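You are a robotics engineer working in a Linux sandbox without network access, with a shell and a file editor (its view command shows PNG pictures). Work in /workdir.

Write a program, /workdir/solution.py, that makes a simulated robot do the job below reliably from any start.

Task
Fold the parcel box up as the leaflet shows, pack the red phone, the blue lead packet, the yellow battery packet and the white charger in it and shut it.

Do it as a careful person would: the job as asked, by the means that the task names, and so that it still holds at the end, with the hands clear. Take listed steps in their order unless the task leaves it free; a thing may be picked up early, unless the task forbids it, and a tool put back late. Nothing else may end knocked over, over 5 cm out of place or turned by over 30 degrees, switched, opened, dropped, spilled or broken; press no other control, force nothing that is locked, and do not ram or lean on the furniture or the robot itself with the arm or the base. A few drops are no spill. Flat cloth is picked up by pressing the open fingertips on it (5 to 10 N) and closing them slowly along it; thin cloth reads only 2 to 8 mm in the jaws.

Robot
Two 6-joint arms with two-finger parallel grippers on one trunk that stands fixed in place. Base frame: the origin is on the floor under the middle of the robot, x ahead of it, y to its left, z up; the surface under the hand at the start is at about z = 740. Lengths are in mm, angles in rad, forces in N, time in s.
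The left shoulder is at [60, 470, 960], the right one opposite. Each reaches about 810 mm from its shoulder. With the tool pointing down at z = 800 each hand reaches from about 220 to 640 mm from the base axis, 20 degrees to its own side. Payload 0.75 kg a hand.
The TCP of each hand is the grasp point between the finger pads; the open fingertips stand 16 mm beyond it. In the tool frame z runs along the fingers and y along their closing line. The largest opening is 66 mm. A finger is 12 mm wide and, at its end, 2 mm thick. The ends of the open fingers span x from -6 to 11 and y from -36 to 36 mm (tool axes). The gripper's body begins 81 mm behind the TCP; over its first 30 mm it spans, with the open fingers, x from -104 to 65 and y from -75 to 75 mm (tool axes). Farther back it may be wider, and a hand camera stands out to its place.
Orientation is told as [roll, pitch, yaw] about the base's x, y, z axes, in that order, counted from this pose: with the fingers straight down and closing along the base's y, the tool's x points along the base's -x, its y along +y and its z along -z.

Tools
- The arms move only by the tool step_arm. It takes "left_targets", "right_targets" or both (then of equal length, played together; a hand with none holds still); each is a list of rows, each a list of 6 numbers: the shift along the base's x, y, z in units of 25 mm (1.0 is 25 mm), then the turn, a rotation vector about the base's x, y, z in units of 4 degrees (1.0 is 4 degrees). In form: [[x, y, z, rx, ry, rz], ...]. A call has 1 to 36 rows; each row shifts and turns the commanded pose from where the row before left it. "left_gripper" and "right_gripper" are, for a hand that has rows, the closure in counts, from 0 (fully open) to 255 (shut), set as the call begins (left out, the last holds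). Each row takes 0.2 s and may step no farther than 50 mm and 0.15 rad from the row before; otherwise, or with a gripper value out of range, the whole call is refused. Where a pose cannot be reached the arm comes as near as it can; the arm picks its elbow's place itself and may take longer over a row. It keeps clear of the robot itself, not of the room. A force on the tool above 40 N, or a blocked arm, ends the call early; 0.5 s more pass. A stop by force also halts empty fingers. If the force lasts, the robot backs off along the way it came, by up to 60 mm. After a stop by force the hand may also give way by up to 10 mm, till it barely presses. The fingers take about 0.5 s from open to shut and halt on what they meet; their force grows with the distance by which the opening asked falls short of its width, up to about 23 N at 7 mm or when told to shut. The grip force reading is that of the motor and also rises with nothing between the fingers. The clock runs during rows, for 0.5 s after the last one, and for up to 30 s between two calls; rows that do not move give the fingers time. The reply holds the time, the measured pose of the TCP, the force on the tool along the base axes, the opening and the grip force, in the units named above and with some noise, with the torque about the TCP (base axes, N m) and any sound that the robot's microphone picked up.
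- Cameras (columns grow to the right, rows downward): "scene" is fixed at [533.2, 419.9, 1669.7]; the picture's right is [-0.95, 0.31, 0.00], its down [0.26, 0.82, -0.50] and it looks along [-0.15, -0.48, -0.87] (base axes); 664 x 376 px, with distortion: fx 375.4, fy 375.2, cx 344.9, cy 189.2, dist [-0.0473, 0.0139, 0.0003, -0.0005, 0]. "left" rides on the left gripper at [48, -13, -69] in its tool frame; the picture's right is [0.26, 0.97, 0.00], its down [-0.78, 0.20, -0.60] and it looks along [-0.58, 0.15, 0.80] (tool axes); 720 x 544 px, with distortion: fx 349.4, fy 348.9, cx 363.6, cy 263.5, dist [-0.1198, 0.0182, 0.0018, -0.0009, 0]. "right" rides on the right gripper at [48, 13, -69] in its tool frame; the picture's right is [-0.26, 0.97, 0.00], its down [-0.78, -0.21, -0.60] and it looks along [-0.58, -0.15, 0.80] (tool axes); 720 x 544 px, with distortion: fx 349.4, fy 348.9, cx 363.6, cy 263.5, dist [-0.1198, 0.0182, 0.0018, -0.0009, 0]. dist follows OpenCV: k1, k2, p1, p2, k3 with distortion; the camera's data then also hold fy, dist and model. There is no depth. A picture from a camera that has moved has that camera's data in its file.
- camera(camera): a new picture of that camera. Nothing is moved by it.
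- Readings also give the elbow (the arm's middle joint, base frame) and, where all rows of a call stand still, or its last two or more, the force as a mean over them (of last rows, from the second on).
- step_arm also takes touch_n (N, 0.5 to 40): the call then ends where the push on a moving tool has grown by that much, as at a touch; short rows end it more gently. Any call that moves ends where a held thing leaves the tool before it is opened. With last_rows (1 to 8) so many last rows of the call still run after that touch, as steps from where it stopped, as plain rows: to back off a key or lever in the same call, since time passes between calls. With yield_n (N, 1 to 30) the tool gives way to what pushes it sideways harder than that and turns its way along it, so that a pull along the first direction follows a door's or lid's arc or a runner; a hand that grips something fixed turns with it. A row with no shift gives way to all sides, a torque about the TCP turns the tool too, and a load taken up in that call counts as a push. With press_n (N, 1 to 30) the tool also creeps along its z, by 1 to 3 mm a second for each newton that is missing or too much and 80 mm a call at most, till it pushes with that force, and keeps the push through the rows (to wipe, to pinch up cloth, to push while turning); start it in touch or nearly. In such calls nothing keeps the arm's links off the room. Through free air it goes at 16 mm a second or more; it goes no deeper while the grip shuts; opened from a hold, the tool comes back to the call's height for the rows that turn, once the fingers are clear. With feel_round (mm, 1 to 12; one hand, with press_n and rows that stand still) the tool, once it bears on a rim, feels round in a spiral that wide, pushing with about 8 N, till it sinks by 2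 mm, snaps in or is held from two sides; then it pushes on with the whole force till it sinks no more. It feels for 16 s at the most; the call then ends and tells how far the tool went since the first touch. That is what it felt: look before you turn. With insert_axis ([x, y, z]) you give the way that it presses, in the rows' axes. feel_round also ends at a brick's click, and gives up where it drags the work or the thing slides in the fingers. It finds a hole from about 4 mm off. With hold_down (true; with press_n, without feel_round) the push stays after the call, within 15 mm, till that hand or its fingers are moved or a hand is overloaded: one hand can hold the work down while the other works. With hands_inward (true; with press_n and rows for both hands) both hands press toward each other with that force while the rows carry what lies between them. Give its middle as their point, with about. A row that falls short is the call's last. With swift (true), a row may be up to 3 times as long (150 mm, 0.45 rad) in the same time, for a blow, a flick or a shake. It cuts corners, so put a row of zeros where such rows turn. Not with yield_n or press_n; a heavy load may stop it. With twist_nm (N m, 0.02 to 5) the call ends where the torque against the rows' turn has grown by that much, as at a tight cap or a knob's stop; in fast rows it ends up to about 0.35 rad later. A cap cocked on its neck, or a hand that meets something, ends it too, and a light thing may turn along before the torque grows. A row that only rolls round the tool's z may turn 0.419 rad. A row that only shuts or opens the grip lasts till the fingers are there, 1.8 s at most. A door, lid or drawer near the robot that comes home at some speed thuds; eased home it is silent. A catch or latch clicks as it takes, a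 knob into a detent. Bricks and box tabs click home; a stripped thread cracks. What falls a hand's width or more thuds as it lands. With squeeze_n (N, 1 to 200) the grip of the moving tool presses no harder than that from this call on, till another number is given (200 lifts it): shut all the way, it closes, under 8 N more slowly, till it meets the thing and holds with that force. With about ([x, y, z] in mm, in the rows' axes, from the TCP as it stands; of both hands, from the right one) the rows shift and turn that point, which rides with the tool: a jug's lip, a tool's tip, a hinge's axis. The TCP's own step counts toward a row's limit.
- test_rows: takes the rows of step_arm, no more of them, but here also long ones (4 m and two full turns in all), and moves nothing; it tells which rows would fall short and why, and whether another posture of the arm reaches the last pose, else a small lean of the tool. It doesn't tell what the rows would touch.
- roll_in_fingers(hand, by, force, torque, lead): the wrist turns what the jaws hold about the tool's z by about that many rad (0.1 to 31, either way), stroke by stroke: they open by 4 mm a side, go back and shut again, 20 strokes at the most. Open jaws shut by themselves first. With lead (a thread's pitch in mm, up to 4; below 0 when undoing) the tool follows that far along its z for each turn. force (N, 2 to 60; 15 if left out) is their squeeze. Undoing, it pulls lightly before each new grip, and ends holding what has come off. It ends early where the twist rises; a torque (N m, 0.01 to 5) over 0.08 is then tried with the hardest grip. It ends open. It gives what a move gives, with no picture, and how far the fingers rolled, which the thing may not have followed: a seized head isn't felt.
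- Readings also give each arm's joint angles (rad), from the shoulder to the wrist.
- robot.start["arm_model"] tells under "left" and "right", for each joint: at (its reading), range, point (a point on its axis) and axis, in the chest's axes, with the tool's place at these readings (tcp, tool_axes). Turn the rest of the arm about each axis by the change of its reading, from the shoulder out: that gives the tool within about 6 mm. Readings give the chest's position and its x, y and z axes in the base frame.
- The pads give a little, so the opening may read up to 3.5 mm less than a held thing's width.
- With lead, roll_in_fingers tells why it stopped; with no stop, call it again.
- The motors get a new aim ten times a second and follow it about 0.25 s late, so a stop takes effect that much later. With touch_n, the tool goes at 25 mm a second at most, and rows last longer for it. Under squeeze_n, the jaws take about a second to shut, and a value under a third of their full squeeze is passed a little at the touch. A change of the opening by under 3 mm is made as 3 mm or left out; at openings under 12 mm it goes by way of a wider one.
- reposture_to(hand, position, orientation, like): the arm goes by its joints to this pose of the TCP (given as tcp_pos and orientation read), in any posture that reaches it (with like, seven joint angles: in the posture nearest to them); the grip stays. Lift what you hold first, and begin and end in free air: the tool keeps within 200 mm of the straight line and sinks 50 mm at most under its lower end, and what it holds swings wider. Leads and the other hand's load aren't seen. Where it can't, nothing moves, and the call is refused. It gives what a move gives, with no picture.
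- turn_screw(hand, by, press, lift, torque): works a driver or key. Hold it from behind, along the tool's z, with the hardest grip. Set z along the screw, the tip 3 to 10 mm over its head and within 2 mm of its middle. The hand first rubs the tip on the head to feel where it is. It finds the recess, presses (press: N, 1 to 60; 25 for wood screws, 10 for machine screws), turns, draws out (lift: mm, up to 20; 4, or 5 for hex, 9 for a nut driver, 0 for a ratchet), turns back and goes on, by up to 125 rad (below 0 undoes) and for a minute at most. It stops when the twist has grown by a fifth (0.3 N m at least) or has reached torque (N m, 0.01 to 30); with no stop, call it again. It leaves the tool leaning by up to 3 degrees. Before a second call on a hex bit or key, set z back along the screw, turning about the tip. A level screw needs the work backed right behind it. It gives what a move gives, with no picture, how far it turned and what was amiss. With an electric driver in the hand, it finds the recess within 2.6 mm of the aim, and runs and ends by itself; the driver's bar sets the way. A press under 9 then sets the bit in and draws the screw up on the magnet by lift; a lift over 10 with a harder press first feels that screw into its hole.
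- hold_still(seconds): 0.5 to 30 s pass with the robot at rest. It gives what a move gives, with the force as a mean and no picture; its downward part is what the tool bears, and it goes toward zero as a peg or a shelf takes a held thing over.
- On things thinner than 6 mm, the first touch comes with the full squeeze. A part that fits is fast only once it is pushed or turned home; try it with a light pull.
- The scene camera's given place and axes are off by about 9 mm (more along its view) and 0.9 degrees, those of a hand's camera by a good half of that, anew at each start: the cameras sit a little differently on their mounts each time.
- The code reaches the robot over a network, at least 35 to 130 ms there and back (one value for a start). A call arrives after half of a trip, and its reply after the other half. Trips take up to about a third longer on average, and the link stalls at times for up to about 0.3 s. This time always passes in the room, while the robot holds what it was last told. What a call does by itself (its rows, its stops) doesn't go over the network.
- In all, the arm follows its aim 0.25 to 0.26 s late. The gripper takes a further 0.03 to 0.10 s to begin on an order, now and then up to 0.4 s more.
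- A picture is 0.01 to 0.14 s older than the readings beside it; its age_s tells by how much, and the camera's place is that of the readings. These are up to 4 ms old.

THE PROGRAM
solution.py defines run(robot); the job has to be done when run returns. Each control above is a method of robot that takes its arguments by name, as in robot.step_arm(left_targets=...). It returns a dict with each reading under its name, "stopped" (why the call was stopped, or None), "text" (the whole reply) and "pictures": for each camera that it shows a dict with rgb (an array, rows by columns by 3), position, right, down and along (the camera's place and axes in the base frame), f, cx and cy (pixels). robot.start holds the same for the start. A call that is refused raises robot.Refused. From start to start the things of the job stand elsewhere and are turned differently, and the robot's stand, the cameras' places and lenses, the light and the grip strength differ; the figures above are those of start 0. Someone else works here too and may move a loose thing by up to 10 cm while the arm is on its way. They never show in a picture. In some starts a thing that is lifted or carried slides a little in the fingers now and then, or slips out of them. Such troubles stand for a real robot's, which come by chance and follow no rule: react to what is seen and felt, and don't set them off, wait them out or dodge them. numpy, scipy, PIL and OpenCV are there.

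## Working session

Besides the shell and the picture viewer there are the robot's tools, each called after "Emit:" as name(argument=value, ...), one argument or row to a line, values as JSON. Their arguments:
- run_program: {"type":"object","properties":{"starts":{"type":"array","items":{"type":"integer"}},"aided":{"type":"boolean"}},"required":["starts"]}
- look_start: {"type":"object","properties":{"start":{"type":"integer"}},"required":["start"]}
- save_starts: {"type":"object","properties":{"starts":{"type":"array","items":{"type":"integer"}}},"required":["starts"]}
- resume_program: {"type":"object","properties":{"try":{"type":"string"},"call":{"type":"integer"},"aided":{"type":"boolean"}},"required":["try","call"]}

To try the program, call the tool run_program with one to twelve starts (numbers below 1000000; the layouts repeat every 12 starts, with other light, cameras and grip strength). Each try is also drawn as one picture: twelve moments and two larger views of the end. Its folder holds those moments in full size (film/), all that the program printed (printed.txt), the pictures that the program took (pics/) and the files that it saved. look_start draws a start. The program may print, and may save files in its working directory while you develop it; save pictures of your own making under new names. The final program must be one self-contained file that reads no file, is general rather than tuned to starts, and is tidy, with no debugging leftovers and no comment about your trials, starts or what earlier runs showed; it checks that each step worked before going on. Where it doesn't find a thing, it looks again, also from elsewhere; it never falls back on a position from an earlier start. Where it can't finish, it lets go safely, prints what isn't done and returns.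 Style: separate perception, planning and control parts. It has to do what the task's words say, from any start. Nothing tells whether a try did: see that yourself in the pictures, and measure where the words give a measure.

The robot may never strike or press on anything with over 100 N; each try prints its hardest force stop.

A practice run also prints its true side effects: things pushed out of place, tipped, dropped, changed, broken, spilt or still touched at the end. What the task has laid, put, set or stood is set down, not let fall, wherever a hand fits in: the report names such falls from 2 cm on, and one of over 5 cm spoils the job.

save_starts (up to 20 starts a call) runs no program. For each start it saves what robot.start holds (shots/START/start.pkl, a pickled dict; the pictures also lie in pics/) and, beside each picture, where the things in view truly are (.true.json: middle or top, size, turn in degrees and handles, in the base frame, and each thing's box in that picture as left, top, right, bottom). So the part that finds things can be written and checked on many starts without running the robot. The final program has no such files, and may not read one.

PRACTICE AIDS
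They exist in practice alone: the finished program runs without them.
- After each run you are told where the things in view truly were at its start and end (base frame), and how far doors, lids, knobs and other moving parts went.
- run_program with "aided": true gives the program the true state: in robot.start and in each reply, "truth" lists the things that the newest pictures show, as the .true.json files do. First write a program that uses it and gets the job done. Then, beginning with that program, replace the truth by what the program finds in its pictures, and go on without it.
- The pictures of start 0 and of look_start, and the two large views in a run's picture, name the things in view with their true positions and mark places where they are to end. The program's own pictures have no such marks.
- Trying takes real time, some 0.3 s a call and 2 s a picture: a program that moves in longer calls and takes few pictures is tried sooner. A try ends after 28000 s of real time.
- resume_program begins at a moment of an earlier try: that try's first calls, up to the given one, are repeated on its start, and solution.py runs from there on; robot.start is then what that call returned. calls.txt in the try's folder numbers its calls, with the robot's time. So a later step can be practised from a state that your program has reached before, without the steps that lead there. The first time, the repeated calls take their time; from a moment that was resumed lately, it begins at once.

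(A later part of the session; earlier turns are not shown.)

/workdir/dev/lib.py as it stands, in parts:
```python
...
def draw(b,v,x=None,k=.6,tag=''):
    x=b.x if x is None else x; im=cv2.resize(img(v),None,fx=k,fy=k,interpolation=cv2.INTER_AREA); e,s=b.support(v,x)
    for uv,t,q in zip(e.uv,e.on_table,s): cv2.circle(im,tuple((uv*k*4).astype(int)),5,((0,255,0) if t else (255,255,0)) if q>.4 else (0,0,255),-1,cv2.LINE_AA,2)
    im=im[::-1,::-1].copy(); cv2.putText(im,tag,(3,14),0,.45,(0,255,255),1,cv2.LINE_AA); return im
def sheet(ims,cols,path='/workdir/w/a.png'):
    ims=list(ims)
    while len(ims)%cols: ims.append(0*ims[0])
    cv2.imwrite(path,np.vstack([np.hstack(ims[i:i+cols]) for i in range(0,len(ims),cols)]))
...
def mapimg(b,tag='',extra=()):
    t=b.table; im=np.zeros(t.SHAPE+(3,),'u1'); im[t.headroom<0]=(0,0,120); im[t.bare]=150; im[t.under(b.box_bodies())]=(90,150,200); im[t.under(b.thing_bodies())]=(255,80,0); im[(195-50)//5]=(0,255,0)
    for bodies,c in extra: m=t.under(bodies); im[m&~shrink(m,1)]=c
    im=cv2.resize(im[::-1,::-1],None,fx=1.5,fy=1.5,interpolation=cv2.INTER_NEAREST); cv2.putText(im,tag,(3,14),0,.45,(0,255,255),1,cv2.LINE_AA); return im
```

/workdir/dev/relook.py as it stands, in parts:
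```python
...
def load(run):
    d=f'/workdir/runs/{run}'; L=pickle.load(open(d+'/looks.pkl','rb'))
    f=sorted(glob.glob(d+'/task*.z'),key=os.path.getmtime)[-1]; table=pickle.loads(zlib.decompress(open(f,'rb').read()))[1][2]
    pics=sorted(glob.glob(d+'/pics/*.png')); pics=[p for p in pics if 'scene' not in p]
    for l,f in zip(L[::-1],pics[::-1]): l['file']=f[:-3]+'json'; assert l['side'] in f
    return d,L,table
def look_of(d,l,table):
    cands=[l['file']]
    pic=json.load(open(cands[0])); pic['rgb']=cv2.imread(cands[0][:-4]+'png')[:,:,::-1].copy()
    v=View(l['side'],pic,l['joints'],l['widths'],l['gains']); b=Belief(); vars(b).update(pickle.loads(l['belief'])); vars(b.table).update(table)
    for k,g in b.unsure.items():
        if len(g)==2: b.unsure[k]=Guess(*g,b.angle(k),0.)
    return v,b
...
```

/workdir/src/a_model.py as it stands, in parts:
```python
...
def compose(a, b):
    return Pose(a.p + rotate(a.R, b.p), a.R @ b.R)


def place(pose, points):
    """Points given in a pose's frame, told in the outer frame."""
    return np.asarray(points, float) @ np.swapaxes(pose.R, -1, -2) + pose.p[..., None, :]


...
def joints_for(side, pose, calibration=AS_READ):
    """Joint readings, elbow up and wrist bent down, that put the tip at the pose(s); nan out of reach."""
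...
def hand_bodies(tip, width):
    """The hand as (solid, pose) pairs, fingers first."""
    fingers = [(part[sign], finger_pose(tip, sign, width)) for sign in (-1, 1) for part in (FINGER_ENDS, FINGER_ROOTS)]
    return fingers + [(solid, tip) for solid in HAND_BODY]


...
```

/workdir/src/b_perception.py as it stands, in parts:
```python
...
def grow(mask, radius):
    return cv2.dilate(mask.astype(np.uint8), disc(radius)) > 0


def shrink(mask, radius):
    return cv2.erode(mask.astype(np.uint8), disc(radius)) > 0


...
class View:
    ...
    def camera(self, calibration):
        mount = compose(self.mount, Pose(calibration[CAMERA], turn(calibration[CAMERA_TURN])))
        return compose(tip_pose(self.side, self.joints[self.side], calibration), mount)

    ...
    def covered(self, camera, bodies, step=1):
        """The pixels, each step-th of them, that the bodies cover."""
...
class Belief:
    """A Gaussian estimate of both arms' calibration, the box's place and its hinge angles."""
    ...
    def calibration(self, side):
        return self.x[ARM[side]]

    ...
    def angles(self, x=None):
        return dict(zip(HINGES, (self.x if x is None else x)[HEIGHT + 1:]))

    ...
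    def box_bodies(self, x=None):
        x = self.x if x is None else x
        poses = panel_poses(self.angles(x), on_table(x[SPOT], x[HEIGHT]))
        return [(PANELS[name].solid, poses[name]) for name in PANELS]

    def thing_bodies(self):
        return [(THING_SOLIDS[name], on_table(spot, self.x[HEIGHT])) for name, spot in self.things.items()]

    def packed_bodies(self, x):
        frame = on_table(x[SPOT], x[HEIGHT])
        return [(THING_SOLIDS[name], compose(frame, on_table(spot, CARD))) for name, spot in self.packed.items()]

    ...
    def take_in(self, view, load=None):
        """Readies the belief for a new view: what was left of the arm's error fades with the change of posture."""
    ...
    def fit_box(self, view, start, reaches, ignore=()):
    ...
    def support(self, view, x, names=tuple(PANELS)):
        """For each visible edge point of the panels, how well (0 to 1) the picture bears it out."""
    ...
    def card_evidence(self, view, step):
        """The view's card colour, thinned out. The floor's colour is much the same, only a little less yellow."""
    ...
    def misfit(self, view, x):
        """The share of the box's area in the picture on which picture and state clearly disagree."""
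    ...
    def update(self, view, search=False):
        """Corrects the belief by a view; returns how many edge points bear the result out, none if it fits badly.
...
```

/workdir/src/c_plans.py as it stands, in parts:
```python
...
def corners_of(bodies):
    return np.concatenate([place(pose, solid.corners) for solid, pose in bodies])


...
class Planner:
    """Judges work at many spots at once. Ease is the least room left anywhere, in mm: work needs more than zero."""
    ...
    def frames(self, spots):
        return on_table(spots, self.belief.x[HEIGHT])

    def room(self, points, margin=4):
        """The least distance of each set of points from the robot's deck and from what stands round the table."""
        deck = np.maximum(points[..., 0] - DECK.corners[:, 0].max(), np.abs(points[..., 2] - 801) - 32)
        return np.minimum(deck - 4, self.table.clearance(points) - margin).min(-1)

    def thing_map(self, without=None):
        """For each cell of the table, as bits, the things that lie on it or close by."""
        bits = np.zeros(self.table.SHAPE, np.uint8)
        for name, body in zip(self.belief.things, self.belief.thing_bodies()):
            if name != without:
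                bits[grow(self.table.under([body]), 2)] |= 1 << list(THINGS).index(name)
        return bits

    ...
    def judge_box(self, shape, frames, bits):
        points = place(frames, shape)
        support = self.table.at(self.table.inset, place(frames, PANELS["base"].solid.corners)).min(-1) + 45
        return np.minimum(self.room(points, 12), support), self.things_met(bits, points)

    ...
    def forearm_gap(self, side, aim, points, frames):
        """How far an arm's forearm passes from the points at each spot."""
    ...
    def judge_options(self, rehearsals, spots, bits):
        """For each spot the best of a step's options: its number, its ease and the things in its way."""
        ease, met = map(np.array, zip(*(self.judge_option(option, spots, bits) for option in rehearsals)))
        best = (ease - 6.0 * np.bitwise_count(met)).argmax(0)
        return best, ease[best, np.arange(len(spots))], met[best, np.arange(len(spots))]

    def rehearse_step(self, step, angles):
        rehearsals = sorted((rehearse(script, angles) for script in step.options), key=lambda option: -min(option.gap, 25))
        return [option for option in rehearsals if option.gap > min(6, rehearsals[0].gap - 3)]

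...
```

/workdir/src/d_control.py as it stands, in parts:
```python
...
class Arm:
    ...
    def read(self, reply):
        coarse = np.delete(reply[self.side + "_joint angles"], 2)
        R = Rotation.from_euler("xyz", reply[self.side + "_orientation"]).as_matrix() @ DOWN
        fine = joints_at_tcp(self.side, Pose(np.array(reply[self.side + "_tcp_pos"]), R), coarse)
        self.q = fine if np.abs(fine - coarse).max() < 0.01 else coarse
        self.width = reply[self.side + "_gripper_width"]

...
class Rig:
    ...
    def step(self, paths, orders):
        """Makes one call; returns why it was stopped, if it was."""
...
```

```bash
cd /workdir && cat dev/lib.py | cut -c1-200; cat > dev/snap.py <<'EOF'
"""loads a task snapshot: snap(run,k) -> belief, planner"""
exec(open('/workdir/dev/lib.py').read())
import types,zlib
m=sys.modules['prog']=types.ModuleType('prog'); m.__dict__.update(globals())
def snap(run,k):
    n,state=pickle.loads(zlib.decompress(open(f'/workdir/runs/{run}/task{k}.z','rb').read()))
    b=Belief(); vars(b).update(state[1]); vars(b.table).update(state[2]); return b,Planner(b)
def why(pl,opt,spot):
    fr=pl.frames(np.array([spot],float)); bits=pl.thing_map(); out=[]
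    for k,(side,aim,width,joined) in enumerate(opt.postures):
        tips=compose(fr,aim); q=joints_for(side,tips,pl.belief.calibration(side))
        lim=150*(np.minimum(q-JOINT_LOW-[0,0,0,0,0.1,0],JOINT_HIGH-q)[0]-0.04); st=606*(1-np.cos((q[0,2]-0.196)/2))-7
        pts=place(fr,corners_of(hand_bodies(aim,width)))
        out+= [(np.nan_to_num(st,nan=-99),f'{side[0]}{k} stretch'),(np.nan_to_num(lim.min(),nan=-99),f'{side[0]}{k} q{lim.argmin()}'),(pl.room(pts)[0],f'{side[0]}{k} room')]
    out+=[(pl.judge_box(opt.shapes,fr,bits)[0][0],'box'),(opt.gap+4,'gap')]+[(pl.forearm_gap(*p,fr)[0],'forearm '+p[0]) for p in opt.passes]
    return [(round(float(a),1),b) for a,b in sorted(out)[:4]]
def easemap(pl,step,yaw_=180,xs=range(340,470,12),ys=range(-20,200,15),angles=None):
    R=pl.rehearse_step(step,angles or pl.belief.angles()); spots=np.array([(x,y,yaw_) for x in xs for y in ys],float)
    k,e,met=pl.judge_options(R,spots,pl.thing_map()); print('     '+' '.join(f'{y:4d}' for y in ys))
    for i,x in enumerate(xs): print(x,' ',' '.join(f'{v:4.0f}' if v>-20 else '   .' for v in e.reshape(len(xs),-1)[i]))
    j=e.argmax(); print(step.name,'best',spots[j],k[j],why(pl,R[k[j]],spots[j])); return R
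EOF
cat > w/t1.py <<'EOF'
exec(open('/workdir/dev/snap.py').read())
b,pl=snap('055_start7',13)
A=b.angles()
for st in CLOSING[:2]:
    a=dict(A); 
    if st is CLOSING[0]: a['right wing']=0
    R=easemap(pl,st,179,angles=a)
for r in R: print(r.gap,why(pl,r,(417,80,179)))
EOF
python w/t1.py
```

```text
import glob,pickle,sys,time
for f in sorted(glob.glob('/workdir/src/*.py')): exec(compile(open(f).read(),f,'exec'))
np.set_printoptions(precision=1,suppress=True,linewidth=200)
def qstart(r,h):
    p=np.array(r[h+'_tcp_pos']); R=Rotation.from_euler('xyz',r[h+'_orientation']).as_matrix()@DOWN
    return joints_for(h,Pose(p+16*R[:,2],R))
def startview(st,h):
    pic=st['pictures'][h]; return View(h,pic,{s:qstart(st,s) for s in SIDES},{s:st[s+'_gripper_width'] for s in SIDES},grey_balance(pic['rgb']))
def img(v):
    t=np.exp(v.light); r=t*(1/3-v.green/3+v.warm/2); b=t*(1/3-v.green/3-v.warm/2); g=t*(1/3+2*v.green/3)
    im=np.clip(np.dstack([b,g,r]),0,255); im=255*(im/255)**.75; im[v.hidden]*=[1,.6,.6]; return im.astype('u1')
def draw(b,v,x=None,k=.6,tag=''):
    x=b.x if x is None else x; im=cv2.resize(img(v),None,fx=k,fy=k,interpolation=cv2.INTER_AREA); e,s=b.support(v,x)
    for uv,t,q in zip(e.uv,e.on_table,s): cv2.circle(im,tuple((uv*k*4).astype(int)),5,((0,255,0) if t else (255,255,0)) if q>.4 else (0,0,255),-1,cv2.LINE_AA,2)
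    im=im[::-1,::-1].copy(); cv2.putText(im,tag,(3,14),0,.45,(0,255,255),1,cv2.LINE_AA); return im
def sheet(ims,cols,path='/workdir/w/a.png'):
    ims=list(ims)
    while len(ims)%cols: ims.append(0*ims[0])
    cv2.imwrite(path,np.vstack([np.hstack(ims[i:i+cols]) for i in range(0,len(ims),cols)]))
def views_of(run,s,name='survey.pkl'):
    D=pickle.load(open(f'/workdir/runs/{run}_start{s}/{name}','rb')); G={}; V=[]
    for e in D:
        G[e['c']]=grey_balance(e['pic']['rgb'],G.get(e['c'])); V.append(View(e['c'],e['pic'],e['q'],e['width'],G[e['c']]))
    return D,V
def truth0(s):
    import json
    T={}
    for f in glob.glob(f'/workdir/shots/{s}/pics/*.true.json'):
        for t in json.load(open(f))['things']: T[t['name']]=t
    return T
def scene(s):
    b=Belief(); b.x,b.P,b.things,t=pickle.load(open(f'/workdir/w/scene{s}.pkl','rb')); vars(b.table).update(t); return b
def mapimg(b,tag='',extra=()):
    t=b.table; im=np.zeros(t.SHAPE+(3,),'u1'); im[t.headroom<0]=(0,0,120); im[t.bare]=150; im[t.under(b.box_bodies())]=(90,150,200); im[t.under(b.thing_bodies())]=(255,80,0); im[(195-50)//5]=(0,255,0)
    for bodies,c in extra: m=t.under(bodies); im[m&~shrink(m,1)]=c
    im=cv2.resize(im[::-1,::-1],None,fx=1.5,fy=1.5,interpolation=cv2.INTER_NEAREST); cv2.putText(im,tag,(3,14),0,.45,(0,255,255),1,cv2.LINE_AA); return im
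      -20   -5   10   25   40   55   70   85  100  115  130  145  160  175  190
340      .    .    .    .    .    .    .    .    .    .    .    .    .    .    .
352      .    .    .    .    .    .    .    .    .    .    .    .    .    .    .
364      .    .    .  -14  -14  -14  -14  -14  -14  -14  -14  -14  -14  -14  -14
376      .    .    .  -11  -11  -11  -11  -11  -11  -11  -11  -11  -11  -11  -11
388      .    .    .    .  -11  -11  -11  -11  -11  -11  -11  -11  -11  -11  -11
400      .    .    .    .  -12   -2   -2   -2   -2   -2   -2   -2   -2   -2   -2
412      .    .    .    .    .   -6    6   10   10   10   10   10   10   10   10
424      .    .    .    .    .  -16   -1    9   10   10   10   10   10   10   10
436      .    .    .    .    .    .  -10    3   10   10   10   10   10   10   10
448      .    .    .    .    .    .    .   -5    6   10   10   10   10   10   10
460      .    .    .    .    .    .    .  -17   -2    8    8    9    8   10   10
fold in the right wing best [412.  85. 179.] 0 [(10.0, 'gap'), (10.1, 'r4 room'), (10.1, 'r5 room'), (15.2, 'l2 q1')]
      -20   -5   10   25   40   55   70   85  100  115  130  145  160  175  190
340      .    .    .    .    .    .    .    .    .    .    .    .    .    .    .
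352      .    .    .    .    .    .    .    .    .    .    .    .    .    .    .
364      .    .    .    .    .    .    .    .    .    .    .    .    .  -18  -15
376      .    .    .    .    .    .    .    .    .    .    .  -18  -15  -12   -9
388      .    .    .    .    .    .    .    .  -20  -17  -14  -11   -9   -6    .
400      .    .    .    .    .    .  -17  -15  -12  -10   -7   -5   -2  -19    .
412      .    .    .    .  -14  -11   -9   -7   -5   -3   -0   -1  -19    .    .
424      .    .    .    .    .   -3   -1   -5    1   -5   -2    .    .    .    .
436      .    .    .    .    .  -12   -5  -11  -10  -11    .    .    .    .    .
448      .    .    .    .    .    .  -10  -19  -19    .    .    .    .    .    .
460      .    .    .    .    .    .  -18  -19    .    .    .    .    .    .    .
fold in the left wing best [424. 100. 179.] 0 [(1.0, 'r5 room'), (2.8, 'r7 q5'), (2.9, 'r4 room'), (10.0, 'gap')]
5.999420447829436 [(-4.3, 'r7 q5'), (7.2, 'r4 room'), (7.2, 'r5 room'), (10.0, 'gap')]
```

```bash
cd /workdir && ls runs/054_start8 | head -30; sed -n 88,91p runs/054_start8/calls.txt | cut -c1-600; sed -n 36,103p runs/054_start8/log.txt | cut -c1-150
```

```text
calls.txt
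film
film.png
log.txt
looks.pkl
pics
printed.txt
solution.py
task0.z
task1.z
task2.z
88 212.7 s step_arm
89 214.6 s step_arm
90 216.4 s step_arm
91 219.0 s step_arm
#52   l [  77. -565.    4.] e[ 2. -2. -2.] F[-1. -1. -4.] ff[0. 0. 0.] w48 g0
#53   l [  74. -565.  116.] e[-1. -1. -0.] F[-0.  1. -6.] ff[0. 0. 0.] w48 g0
#55 find_on_table ('white charger', True, array([282., 228.,  38.]), None, ([284.0, 215.0, 752.0], -140.0, 0))
#56   l [ 191. -357.   39.] e[ 1. -1.  1.] F[ 5. -5.  3.] ff[0. 0. 0.] w58 g0
#57   l [ 190. -356.    8.] e[-0.  1. -0.] F[ 6. -4.  2.] ff[0. 0. 0.] w58 g0
#58   l [ 189. -354.    7.] e[-1.  2. -1.] F[ 1. -2.  3.] ff[0. 0. 0.] w0 g17
#58 TROUBLE the fingers missed the white charger
#59   l [ 153. -328.   88.] e[-2.  1.  2.] F[ 1. -1. -4.] ff[0. 0. 0.] w66 g0
#60 look l ok d[ 4. -1.  0.] 
#61 look l ok d[ 4. -1.  0.] 
#63 look l ok d[ 5. -0.  1.] rs=0(3)
#65 find_on_table ('white charger', True, array([311., 161.,  41.]), None, ([307.0, 161.0, 752.0], -138.0, 0))
#65 TROUBLE the white charger has been moved
#66 look l ok d[ 1. -1. -1.] 
#67 look l ok d[-1. -1. -1.] 
#69 look l ok d[ 5. -0.  0.] rs=0(4)
#71 find_on_table ('white charger', True, array([310., 162.,  43.]), None, ([307.0, 161.0, 752.0], -138.0, 0))
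#72   l [ 144. -300.   40.] e[-1. -1. -0.] F[-2.  1.  3.] ff[0. 0. 0.] w58 g0
#73   l [ 146. -299.   10.] e[ 1. -1. -0.] F[-2.  1.  3.] ff[0. 0. 0.] w58 g0
#74   l [ 146. -299.    9.] e[ 1. -1. -1.] F[-1.  0.  8.] ff[0. 0. 0.] w39 g22
#75   l [ 145. -299.   84.] e[ 0.  0. -1.] F[ 1.  0. -6.] ff[0. 0. 0.] w39 g22
#77   l [ 231. -445.   38.] e[ 1. -2.  0.] F[-1.  0.  3.] ff[0. 0. 0.] w39 g22
#78   l [ 232. -445.    9.] e[ 2. -1. -1.] F[ 1. -1. 10.] ff[ 0.  0. -3.] w39 g22
#79   l [ 232. -444.    9.] e[ 2. -1. -1.] F[-1. -0. -2.] ff[0. 0. 0.] w44 g0
#80   l [ 228. -444.  119.] e[-3. -1. -1.] F[ 0. -0. -6.] ff[0. 0. 0.] w44 g0
#83 look l ok d[3. 0. 0.] rs=0(4)
#84   l [  59. -172.   10.] e[ 1.  1. -0.] F[-2.  2.  3.] ff[0. 0. 0.] w12 g0
#85   l [  60. -172.    2.] e[ 2. -0. -1.] F[ 3. -4. 21.] ff[  0.   0. -16.] w12 g0
#87 look r ok d[ 5. -2.  0.] 
#88   r [  0. 168.  11.] e[0. 1. 0.] F[-2. -1.  3.] ff[0. 0. 0.] w12 g0
#89   r [  0. 169.   3.] e[0. 2. 1.] F[ 2.  3. 26.] ff[  0.   0. -16.] w12 g0
#89 hold [('left', 'inner wall', 60, -170, 225, 0, 0), ('right', 'lid', 0, 170, 270, 0, 0)] [ 384. -167.  166.]
#90 ! stopped in row 6 (right hand): the force on the tool passed its limit at 40 N (the reading []
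#90 TROUBLE stopped in row 6 (right hand): the force on the tool passed its limit at 40 N (the readings are from after the stop)
#91   l [61. 62. 88.] e[ 4. -1. -9.] F[ 0. -0. -5.] ff[0. 0. 0.] w66 g0
#92   r [ 71. 415.  90.] e[ 1.  6. -3.] F[ 2.  0. -5.] ff[0. 0. 0.] w66 g0
#93 look l BAD d[ 43. 247.  13.] 
#95 look l BAD d[ 43. 247.  13.] 
#97 look l ok d[ 2. -0.  0.] 
#98 look l ok d[ 2. -1.  0.] 
#100 look l ok d[ 2. -1.  0.] rs=0
#103 look l ok d[ 2. -1.  0.] rs=0
#104   l [  58. -174.   10.] e[ 0. -2. -0.] F[-2.  1.  2.] ff[0. 0. 0.] w12 g0
#105   l [  58. -174.    2.] e[ 0. -1. -0.] F[-5.  2. 24.] ff[  0.   0. -16.] w12 g0
#107 look r ok d[ 4. -1.  0.] 
#108   r [  2. 168.   9.] e[ 2.  1. -2.] F[-0.  0.  3.] ff[0. 0. 0.] w12 g0
#109   r [  1. 168.   3.] e[1. 1. 1.] F[ 3.  2. 22.] ff[  0.   0. -16.] w11 g0
#109 hold [('left', 'inner wall', 60, -170, 225, 0, 0), ('right', 'lid', 0, 170, 270, 0, 0)] [ 389. -123.  167.]
#110 ! stopped in row 8 (right hand): the force on the tool passed its limit at 40 N (the reading []
#110 TROUBLE stopped in row 8 (right hand): the force on the tool passed its limit at 40 N (the readings are from after the stop)
#111   l [61.  3. 90.] e[ 3.  1. -8.] F[-0. -1. -4.] ff[0. 0. 0.] w66 g0
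#112   r [ 57. 354.  89.] e[ 0.  6. -4.] F[ 1.  0. -5.] ff[0. 0. 0.] w66 g0
#113 look l BAD d[ 41. 186.  11.] 
#115 look l ok d[ 3. -1. -0.] 
#116 look l ok d[ 3. -1. -0.] 
#118 look l ok d[ 3. -1. -0.] rs=0
FAILED Traceback (most recent call last):
  File "prog", line 2588, in dev_run
    f()
    ~^^
  File "prog", line 2498, in <lambda>
    yield step.name, lambda k=k: self.fold(FOLDING[k:])
                                 ~~~~~~~~~^^^^^^^^^^^^^
  File "prog", line 2463, in fold
    raise Trouble(f"could not {step.name}")
prog.Trouble: could not fold up the right side

== end #118 t387
```

```bash
cd /workdir && cat >> dev/relook.py <<'EOF'
EOF
cat > w/t2.py <<'EOF'
import sys
exec(open('/workdir/dev/relook.py').read().split("if __name__")[0])
ims=[]
for spec in sys.argv[1:]:
    run,ns=spec.split(':'); d,L,table=load(run)
    for l in L:
        if l['n'] not in eval(ns+','): continue
        v,b=look_of(d,l,table); b.take_in(v,l['load']); b.unsure={}
        x,P=b.fit_box(v,b.x,(28,18,11,7,4,3)); e,s=b.support(v,x); o=s[e.on_table]
        print(l['n'],f'misfit {b.misfit(v,x):.3f} outline {o.sum():.0f}/{len(o)} all {s.sum():.0f}/{len(s)}')
        im=draw(b,v,x,tag=str(l['n'])); cam=v.camera(x[ARM[v.side]]); card=b.card_evidence(v,4)*~grow(v.covered(cam,b.packed_bodies(x)+b.thing_bodies(),4),3); model=v.covered(cam,b.box_bodies(x),4)
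        w=shrink(model&(card<-.5),1)|shrink(~model&(card>.5),1); w=cv2.resize(w.astype('u1'),im.shape[1::-1])[::-1,::-1]>0; im[w]=im[w]//2+np.array([127,0,127],'u1'); ims.append(im)
sheet(ims,3)
EOF
python w/t2.py 054_start4:33,100,104,116,142,149 055_start7:301,352,323
```

```text
33 misfit 0.048 outline 49/50 all 49/50
100 misfit 0.082 outline 57/58 all 81/82
104 misfit 0.065 outline 101/102 all 104/105
116 misfit 0.048 outline 121/123 all 140/142
142 misfit 0.046 outline 51/52 all 91/92
149 misfit 0.139 outline 97/117 all 125/145
301 misfit 0.088 outline 46/46 all 46/46
323 misfit 0.142 outline 9/37 all 28/56
352 misfit 0.084 outline 42/44 all 42/44
```

View /workdir/w/a.png

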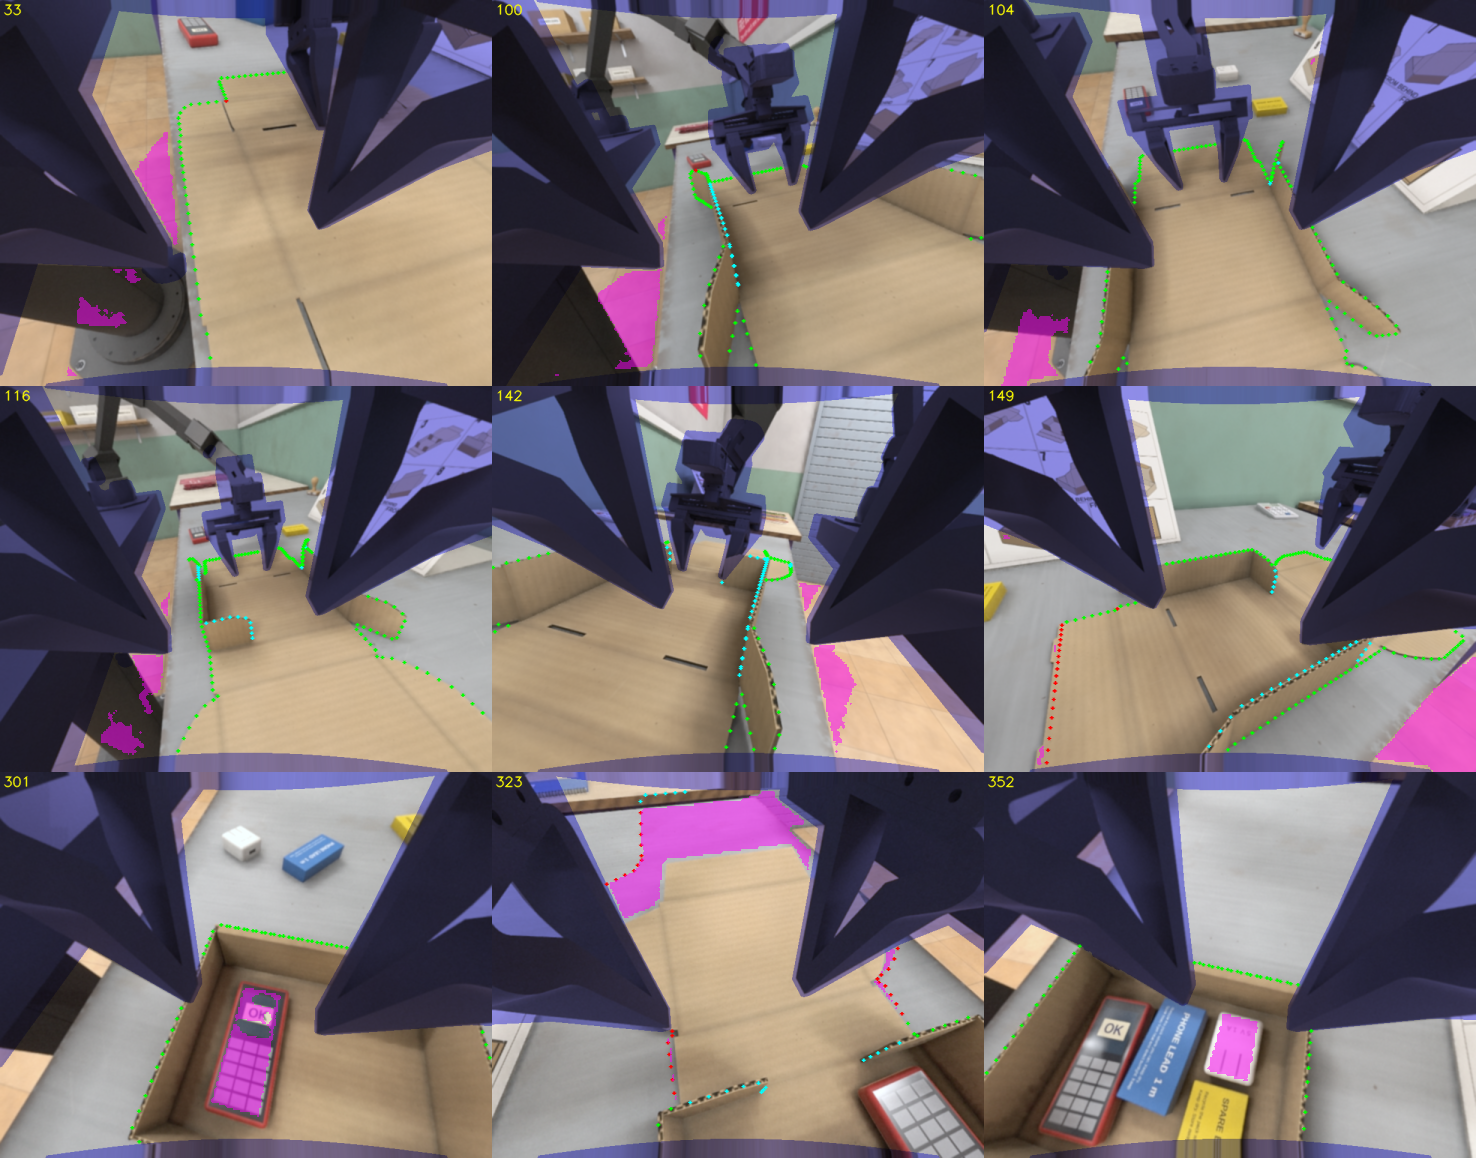

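```bash
cd /workdir && cat > w/t3.py <<'EOF'
exec(open('/workdir/dev/snap.py').read())
ims=[]
for run in sys.argv[1:]:
    b,pl=snap(run,1); ims.append(mapimg(b,run))
sheet(ims,3)
EOF
python w/t3.py 054_start0 054_start4 054_start7 054_start8 054_start9 054_start10; grep -n -E "TROUBLE|!|==|drag|BAD" runs/054_start10/log.txt | cut -c1-170;  grep -v "^#[0-9]*   " runs/054_start0/log.txt | cut -c1-170 | head -20
```

```text
1:== 0 find the box and the things #0 t0
6:== 1 fold up the right side #14 t79
17:#27 drag [('left', 'inner wall', 60, -170, 180, 0, 0), ('right', 'lid', 0, 170, 270, 0, 0)] [ 450. -157.  210.] [ 428. -130.  180.] got [ 433. -135.  187.]
42:== 2 fold up the left side #53 t225
50:#62 drag [('right', 'base', 0, 0, 270, 0, 0)] [ 432. -133.  188.] [ 428. -160.  188.] got [ 429. -156.  189.]
82:== 3 turn in the right back ear #96 t352
96:== 4 turn in the left back ear #111 t425
107:== 5 turn in the right front ear #122 t486
122:== 6 turn in the left front ear #138 t550
146:#167 ! stopped in row 8 (right hand): the force on the tool passed its limit at 40 N (the reading []
147:#167 TROUBLE stopped in row 8 (right hand): the force on the tool passed its limit at 40 N (the readings are from after the stop)
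156:#178 drag [('right', 'base', 0, 0, 270, 0, 0)] [ 428. -103.  187.] [428. -25. 187.] got [430. -31. 188.]
161:#184 look l BAD d[-1. -2. -1.] rs=89 rbe=90(93) ls=91 lbe=88 lfe=-34(-9)
181:== 7 crease the inner wall #207 t812
202:== 8 raise the front wall #229 t897
211:== 9 lock the front wall #237 t929
222:#249 ! stopped in row 4 (left hand): the held thing left the tool; the commanded pose is now the  []
224:#251 ! stopped in row 2 (left hand): the held thing left the tool; the commanded pose is now the  []
226:#253 ! stopped in row 3 (left hand): the held thing left the tool; the commanded pose is now the  []
241:#270 look l BAD d[  3. -23.  -0.] fw=87(88?) wt=50(57?) iw=96(120?) rs=89 rbe=90 rfe=89 ls=92 lbe=88 lfe=90
242:#272 look l BAD d[ 74. -70.  53.] fw=51(88?) wt=38(57?) iw=64(120?) rs=88 rbe=90 rfe=88 ls=91 lbe=88 lfe=89
245:#278 look l BAD d[20. 18. -0.] fw=51(83) wt=38(11) iw=64(120?) rs=88 rbe=90(93) rfe=88 ls=91 lbe=88 lfe=89
246:#280 look l BAD d[20. 18. -0.] fw=51(83) wt=38(11) iw=64(120?) rs=88 rbe=90(93) rfe=88 ls=91 lbe=88 lfe=89
247:#280 TROUBLE the inner wall can't be made out
255:#292 look r BAD d[20. 17. -0.] fw=51(84) wt=38(7) iw=64(55) rs=88 rbe=90(93) rfe=88 lfe=89
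257:#296 look r BAD d[ 3.  3. -0.] fw=51(83) wt=38(8) iw=64(55) rs=88 rbe=90(92) rfe=88 lfe=89
265:#304 drag [('left', 'base', 60, 0, 270, 0, 0), ('right', 'lid', -60, 250, 45, 30, 180)] [382.  54. 134.] [416. -10. 180.] got [371.  42. 134.]
272:#312 drag [('right', 'base', 0, 0, 270, 15, 0)] [371.  42. 134.] [416. -10. 134.] got [399.  -5. 133.]
280:#322 ! stopped in row 3 (right hand): the force on the tool passed its limit at 40 N (the reading []
281:#322 TROUBLE stopped in row 3 (right hand): the force on the tool passed its limit at 40 N (the readings are from after the stop)
284:#325 look l BAD d[23.  1. 45.] fw=49(77?) wt=38(11?) iw=63(59?) rs=77(89) rbe=90(93) rfe=88 lfe=89(92)
298:    self.hands.drag(holds, way)
302:  File "prog", line 2279, in drag
336:== end #340 t1287
== 0 find the box and the things #0 t0
#14 find_on_table ('red phone', True, array([637., 123., 116.]), None, ([639.0, 120.0, 748.0], 115.0, 0))
#14 find_on_table ('blue lead packet', True, array([548., 206.,  30.]), None, ([553.0, 205.0, 750.0], 30.0, 0))
#14 find_on_table ('yellow battery packet', True, array([ 606., -125.,  152.]), None, ([612.0, -126.0, 748.0], -28.0, 0))
#14 find_on_table ('white charger', True, array([526.,  49.,  28.]), None, ([531.0, 45.0, 752.0], -153.0, 0))
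== 1 fold up the right side #14 t57
#14 TROUBLE no hand can take the red phone
#15 look l BAD d[-3.  3.  0.] 
#17 look l ok d[-4.  3.  0.] 
#17 TROUBLE no hand can take the red phone
#18 look l ok d[-3.  3.  0.] 
#19 look l ok d[-3.  3.  1.] 
#19 TROUBLE no hand can take the red phone
#20 look l ok d[-3.  3.  1.] 
#21 look l ok d[-3.  4.  1.] 
#21 TROUBLE no hand can take the red phone
#22 look l ok d[-4.  4.  1.] 
#23 look l ok d[-4.  4.  1.] 
FAILED Traceback (most recent call last):
  File "prog", line 2588, in dev_run
```

View /workdir/w/a.png

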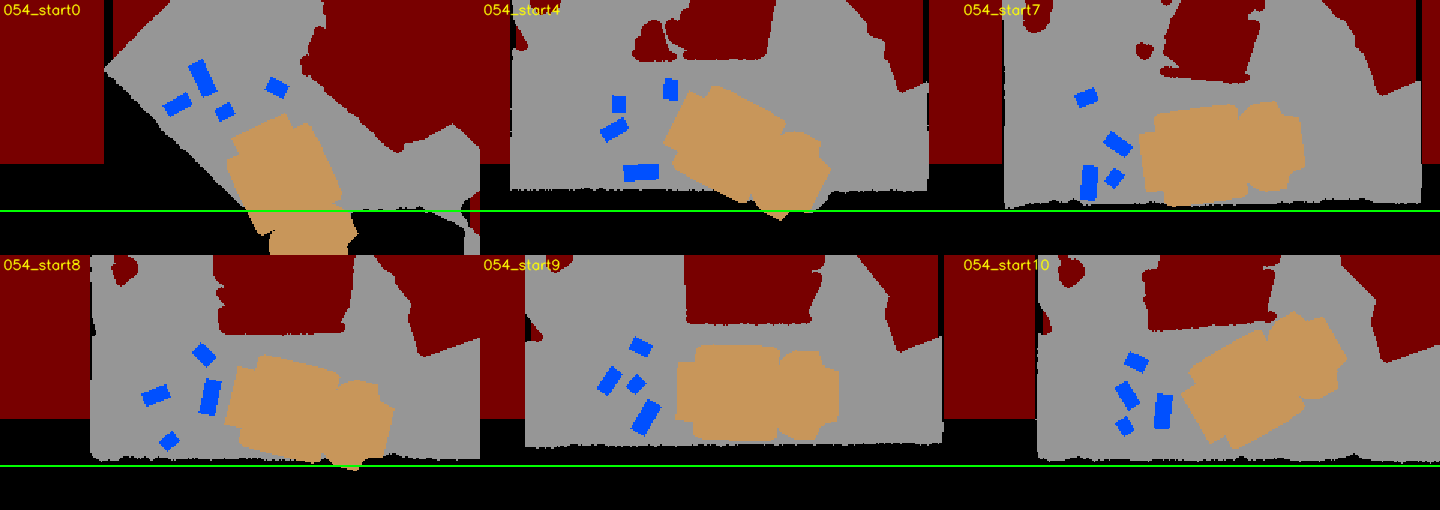

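```bash
cd /workdir && sed -n '122,148p;211,243p' runs/054_start10/log.txt | cut -c1-150 | sed 's/ rs=89//; s/ rbe=90//; s/ ls=9[12]//;s/ lbe=88//'; grep -A32 "== 9" runs/053_start7/log.txt | cut -c1-120 | sed 's/ rs=89//; s/ rbe=90//; s/ ls=9[12]//;s/ lbe=88//'
```

```text
== 6 turn in the left front ear #138 t550
#139   r [  3. 146.  84.] e[-1. -1. -0.] F[ 1. -1. -5.] ff[0. 0. 0.] w66 g0
#141 find_on_table ('red phone', True, array([375., 124.,  84.]), None, ([376.0, 125.0, 748.0], -96.0, 0))
#142   l [  12. -286.   37.] e[-1. -1.  1.] F[-1.  2.  3.] ff[0. 0. 0.] w66 g0
#143   l [  12. -286.    6.] e[-1. -1. -1.] F[-1.  1.  2.] ff[0. 0. 0.] w66 g0
#144   l [  12. -286.    6.] e[-1. -1. -1.] F[-2.  2. 10.] ff[0. 0. 0.] w48 g33
#145   l [  12. -287.   80.] e[-1. -2. -2.] F[ 0. -1. -5.] ff[0. 0. 0.] w48 g33
#147   l [ -21. -540.   34.] e[ 1. -1. -0.] F[-2.  1.  3.] ff[0. 0. 0.] w48 g33
#148   l [ -21. -540.    6.] e[ 0. -1. -1.] F[-1.  1.  6.] ff[ 0.  0. -3.] w48 g33
#149   l [ -20. -540.    5.] e[ 1. -1. -1.] F[-3.  1. -2.] ff[0. 0. 0.] w53 g0
#150   l [ -21. -540.  116.] e[ 0. -1. -0.] F[ 0. -0. -5.] ff[0. 0. 0.] w53 g0
#152 find_on_table ('yellow battery packet', True, array([542., 211., 154.]), None, ([541.0, 215.0, 748.0], 153.0, 0))
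#153   l [-162. -355.   36.] e[ 0.  1. -0.] F[-1.  1.  3.] ff[0. 0. 0.] w62 g0
#154   l [-161. -355.    6.] e[1. 0. 0.] F[-2.  2.  1.] ff[0. 0. 0.] w62 g0
#155   l [-161. -356.    5.] e[ 1. -0. -1.] F[1. 0. 7.] ff[0. 0. 0.] w43 g32
#156   l [-161. -355.   81.] e[ 0.  0. -0.] F[ 2. -1. -4.] ff[0. 0. 0.] w43 g33
#158   l [-181. -384.   33.] e[ 0. -1. -1.] F[-3.  1.  3.] ff[0. 0. 0.] w43 g33
#159   l [-182. -384.    6.] e[-0. -1. -0.] F[-3.  2.  7.] ff[ 0.  0. -3.] w43 g32
#160   l [-183. -383.    6.] e[-1. -0.  0.] F[-11.   5.  -4.] ff[0. 0. 0.] w48 g0
#161   l [-182. -384.  116.] e[-1. -1.  0.] F[ 2. -1. -5.] ff[0. 0. 0.] w48 g0
#164 look r ok d[-1. -2. -1.] rbe=91 rfe=90 lbe=89 lfe=-34
#165   r [ 1. -2. 10.] e[ 1.  1. -1.] F[2. 1. 4.] ff[0. 0. 0.] w66 g0
#166   r [ 0. -2.  3.] e[ 0.  1. -0.] F[-2. -3. 23.] ff[  0.   0. -16.] w65 g0
#166 hold [('right', 'base', 0, 0, 270, 0, 0)] [ 423. -158.  186.]
#167 ! stopped in row 8 (right hand): the force on the tool passed its limit at 40 N (the reading []
#167 TROUBLE stopped in row 8 (right hand): the force on the tool passed its limit at 40 N (the readings are from after the stop)
#168   r [12. 74. 89.] e[ 2.  4. -4.] F[ 1.  0. -6.] ff[0. 0. 0.] w66 g0
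== 9 lock the front wall #237 t929
#238   r [ 3. 58. 82.] e[-0. -1. -1.] F[-9. -4. -4.] ff[0. 0. 0.] w12 g0
#240 look r ok d[-0. -3.  0.] fw=44 wt=9 iw=30 rfe=89 lfe=90
#241   r [-1. 71. 15.] e[-1.  2.  0.] F[-0. -0.  3.] ff[0. 0. 0.] w12 g0
#242   r [-0. 70.  8.] e[-0.  1.  1.] F[ 4.  4. 26.] ff[  0.   0. -19.] w12 g0
#242 hold [('right', 'base', 0, 76, -90, 33, 0)] [434. -34. 187.]
#244 look l ok d[-1. -3.  0.] fw=44 wt=9 iw=30 lfe=90
#245   l [  -3. -180.   66.] e[-0. -0. -0.] F[-1.  2.  4.] ff[0. 0. 0.] w66 g0
#246   l [ -4. -76.  46.] e[-1.  1.  3.] F[ 4. -7.  6.] ff[0. 0. 0.] w66 g0
#247   l [  0. -63.  48.] e[3. 4. 1.] F[ 5. -9.  3.] ff[-0.  5. -3.] w55 g0
#248   l [ -0. -61.  46.] e[3. 1. 1.] F[ 10. -18.   8.] ff[-0.  5. -3.] w46 g3
#249 ! stopped in row 4 (left hand): the held thing left the tool; the commanded pose is now the  []
#250   l [ -2. -62.  35.] e[ 1.  1. -0.] F[  7. -15.   9.] ff[-0.  5. -3.] w40 g3
#251 ! stopped in row 2 (left hand): the held thing left the tool; the commanded pose is now the  []
#252   l [ -3. -64.  31.] e[-0.  2.  2.] F[  6. -12.   9.] ff[-0.  5. -3.] w36 g3
#253 ! stopped in row 3 (left hand): the held thing left the tool; the commanded pose is now the  []
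#254   l [ -4. -67.  26.] e[-1.  2.  1.] F[  6. -13.   8.] ff[-0.  5. -3.] w28 g3
#255   l [ -4. -71.  25.] e[-1.  3.  3.] F[  6. -15.   9.] ff[-0.  5. -3.] w19 g7
#256   l [ -4. -76.  24.] e[-1.  2.  3.] F[ 3. -6.  5.] ff[-0.  2.  0.] w10 g19
#257   l [ -4. -77.  23.] e[-1. -0.  0.] F[ 4. -5. 12.] ff[ 0.  0. -8.] w8 g34
#258   r [  2. 119.  77.] e[ 1. -0. -5.] F[-9. -4. -4.] ff[0. 0. 0.] w12 g0
#260 look r ok d[-1. -1. -0.] fw=90 wt=59 iw=120 rfe=90 lfe=90
#261   r [ 89. -78.  66.] e[ 1.  2. -3.] F[ 5. 10.  2.] ff[0. 0. 0.] w0 g26
#262   r [ 88. -80.  60.] e[-0.  0.  0.] F[ 0.  3. 21.] ff[  0.   0. -20.] w0 g26
#263   l [ -1. -77.  23.] e[ 2. -0. -0.] F[ 8. -9. 13.] ff[ 0.  0. -8.] w8 g15
#264   l [ -1. -77.  22.] e[ 2.  0. -1.] F[ 6. -4. 13.] ff[ 0.  0. -8.] w9 g8
#265   r [ 88. -79.  59.] e[-0.  1.  0.] F[-4. -6. 28.] ff[  0.   0. -25.] w0 g26
#266   l [ -4. -81.  19.] e[-1. -2. -4.] F[-8. 13. -4.] ff[0. 0. 0.] w30 g0
#267   r [ 87. -37.  92.] e[-1. -1.  1.] F[ -6. -10.  -3.] ff[0. 0. 0.] w0 g26
#269   l [ -3. -82. 111.] e[-0. -4. -5.] F[ 0. -1. -5.] ff[0. 0. 0.] w30 g1
#270 look l BAD d[  3. -23.  -0.] fw=87(88?) wt=50(57?) iw=96(120?) rfe=89 lfe=90
#272 look l BAD d[ 74. -70.  53.] fw=51(88?) wt=38(57?) iw=64(120?) rs=88 rfe=88 lfe=89
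#274 look l ok d[21. 19. -0.] fw=51(84) wt=38(57?) iw=64(120?) rs=88(93) rfe=88 lfe=89 t4
== 9 lock the front wall #222 t836
#223   r [-1. 59. 82.] e[-1. -1. -1.] F[-7. -6. -4.] ff[0. 0. 0.] w12 g0
#224 look r ok d[3. 7. 1.] fw=45 wt=10 iw=29 rfe=91 ls=90 lbe=87 lfe=90
#226 look r ok d[3. 7. 1.] fw=45 rfe=91 ls=90 lbe=87 lfe=90
#227   r [ 2. 71. 13.] e[ 2.  1. -2.] F[7. 4. 3.] ff[0. 0. 0.] w12 g0
#228   r [ 0. 70.  7.] e[0. 1. 0.] F[-2. -1. 27.] ff[  0.   0. -22.] w12 g0
#228 hold ('right', 'base', 0, 76, -90, 33, 0, array([431.,  -5., 180.]))
#230 look l ok d[3. 8. 1.] fw=45 wt=10 iw=29 ls=90 lbe=87 lfe=90
#231   l [  -3. -179.   68.] e[ 0. -0.  0.] F[-1.  1.  4.] ff[0. 0. 0.] w66 g0
#232   l [ -5. -76.  46.] e[-2.  1.  4.] F[ 4. -4.  4.] ff[0. 0. 0.] w66 g0
#233   l [ -0. -63.  47.] e[3. 4. 0.] F[ 6. -8.  4.] ff[-0.  5. -3.] w56 g3
#234   l [ -2. -66.  45.] e[ 2. -4. -1.] F[  8. -17.   9.] ff[-0.  5. -3.] w51 g26
#235   l [ -2. -62.  38.] e[1. 2. 3.] F[-1. -5.  9.] ff[-0.  5. -3.] w42 g4
#236 ! stopped in row 2 (left hand): the held thing left the tool; the commanded pose is now the  []
#237   l [ -4. -65.  31.] e[-1.  1.  2.] F[  6. -13.  10.] ff[-0.  5. -3.] w34 g4
#238 ! stopped in row 2 (left hand): the held thing left the tool; the commanded pose is now the  []
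#239   l [ -4. -68.  26.] e[-1.  2.  1.] F[  4. -10.   7.] ff[-0.  5. -3.] w27 g3
#240   l [ -4. -71.  24.] e[-1.  3.  2.] F[  6. -10.   8.] ff[-0.  5. -3.] w19 g6
#241   l [ -4. -75.  23.] e[-1.  3.  2.] F[ 5. -8.  6.] ff[-0.  2.  0.] w12 g18
#242   l [ -4. -76.  22.] e[-1.  0. -1.] F[ 4. -4. 12.] ff[ 0.  0. -8.] w8 g29
#243   r [  1. 121.  80.] e[ 1.  1. -3.] F[-7. -6. -4.] ff[0. 0. 0.] w12 g0
#245 look r ok d[ 3. 10.  1.] fw=90 wt=59 iw=120 rs=90 rfe=90 lbe=87 lfe=90
#246   r [ 87. -79.  65.] e[-1.  1. -4.] F[ 3. 11.  1.] ff[0. 0. 0.] w0 g23
#247   r [ 87. -79.  59.] e[-1.  1.  0.] F[ 4. 13. 22.] ff[  0.   0. -20.] w0 g23
#248   l [ -2. -78.  21.] e[ 1. -1. -2.] F[ 8. -6. 12.] ff[ 0.  0. -8.] w8 g16
#249 !  ['heard: click, click']
#249   l [ -2. -78.  19.] e[ 1. -1. -4.] F[ 8. -7. 11.] ff[ 0.  0. -8.] w9 g8
#250   r [ 86. -79.  57.] e[-2.  2. -1.] F[ 0. -0. 27.] ff[  0.   0. -26.] w0 g22
#251   l [ -2. -80.  21.] e[ 1. -1. -2.] F[-9. 10. -3.] ff[0. 0. 0.] w30 g0
#252   r [ 86. -80.  87.] e[-2. -0.  1.] F[ 0.  2. -4.] ff[0. 0. 0.] w0 g23
#254   l [ -2. -80. 113.] e[ 1. -1. -3.] F[-0.  0. -4.] ff[0. 0. 0.] w30 g0
#255 look l ok d[5. 8. 0.] fw=90 wt=86 iw=93(96) rs=90 rfe=90(93) lbe=87 lfe=90
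== 10 raise the back wall #255 t949
```

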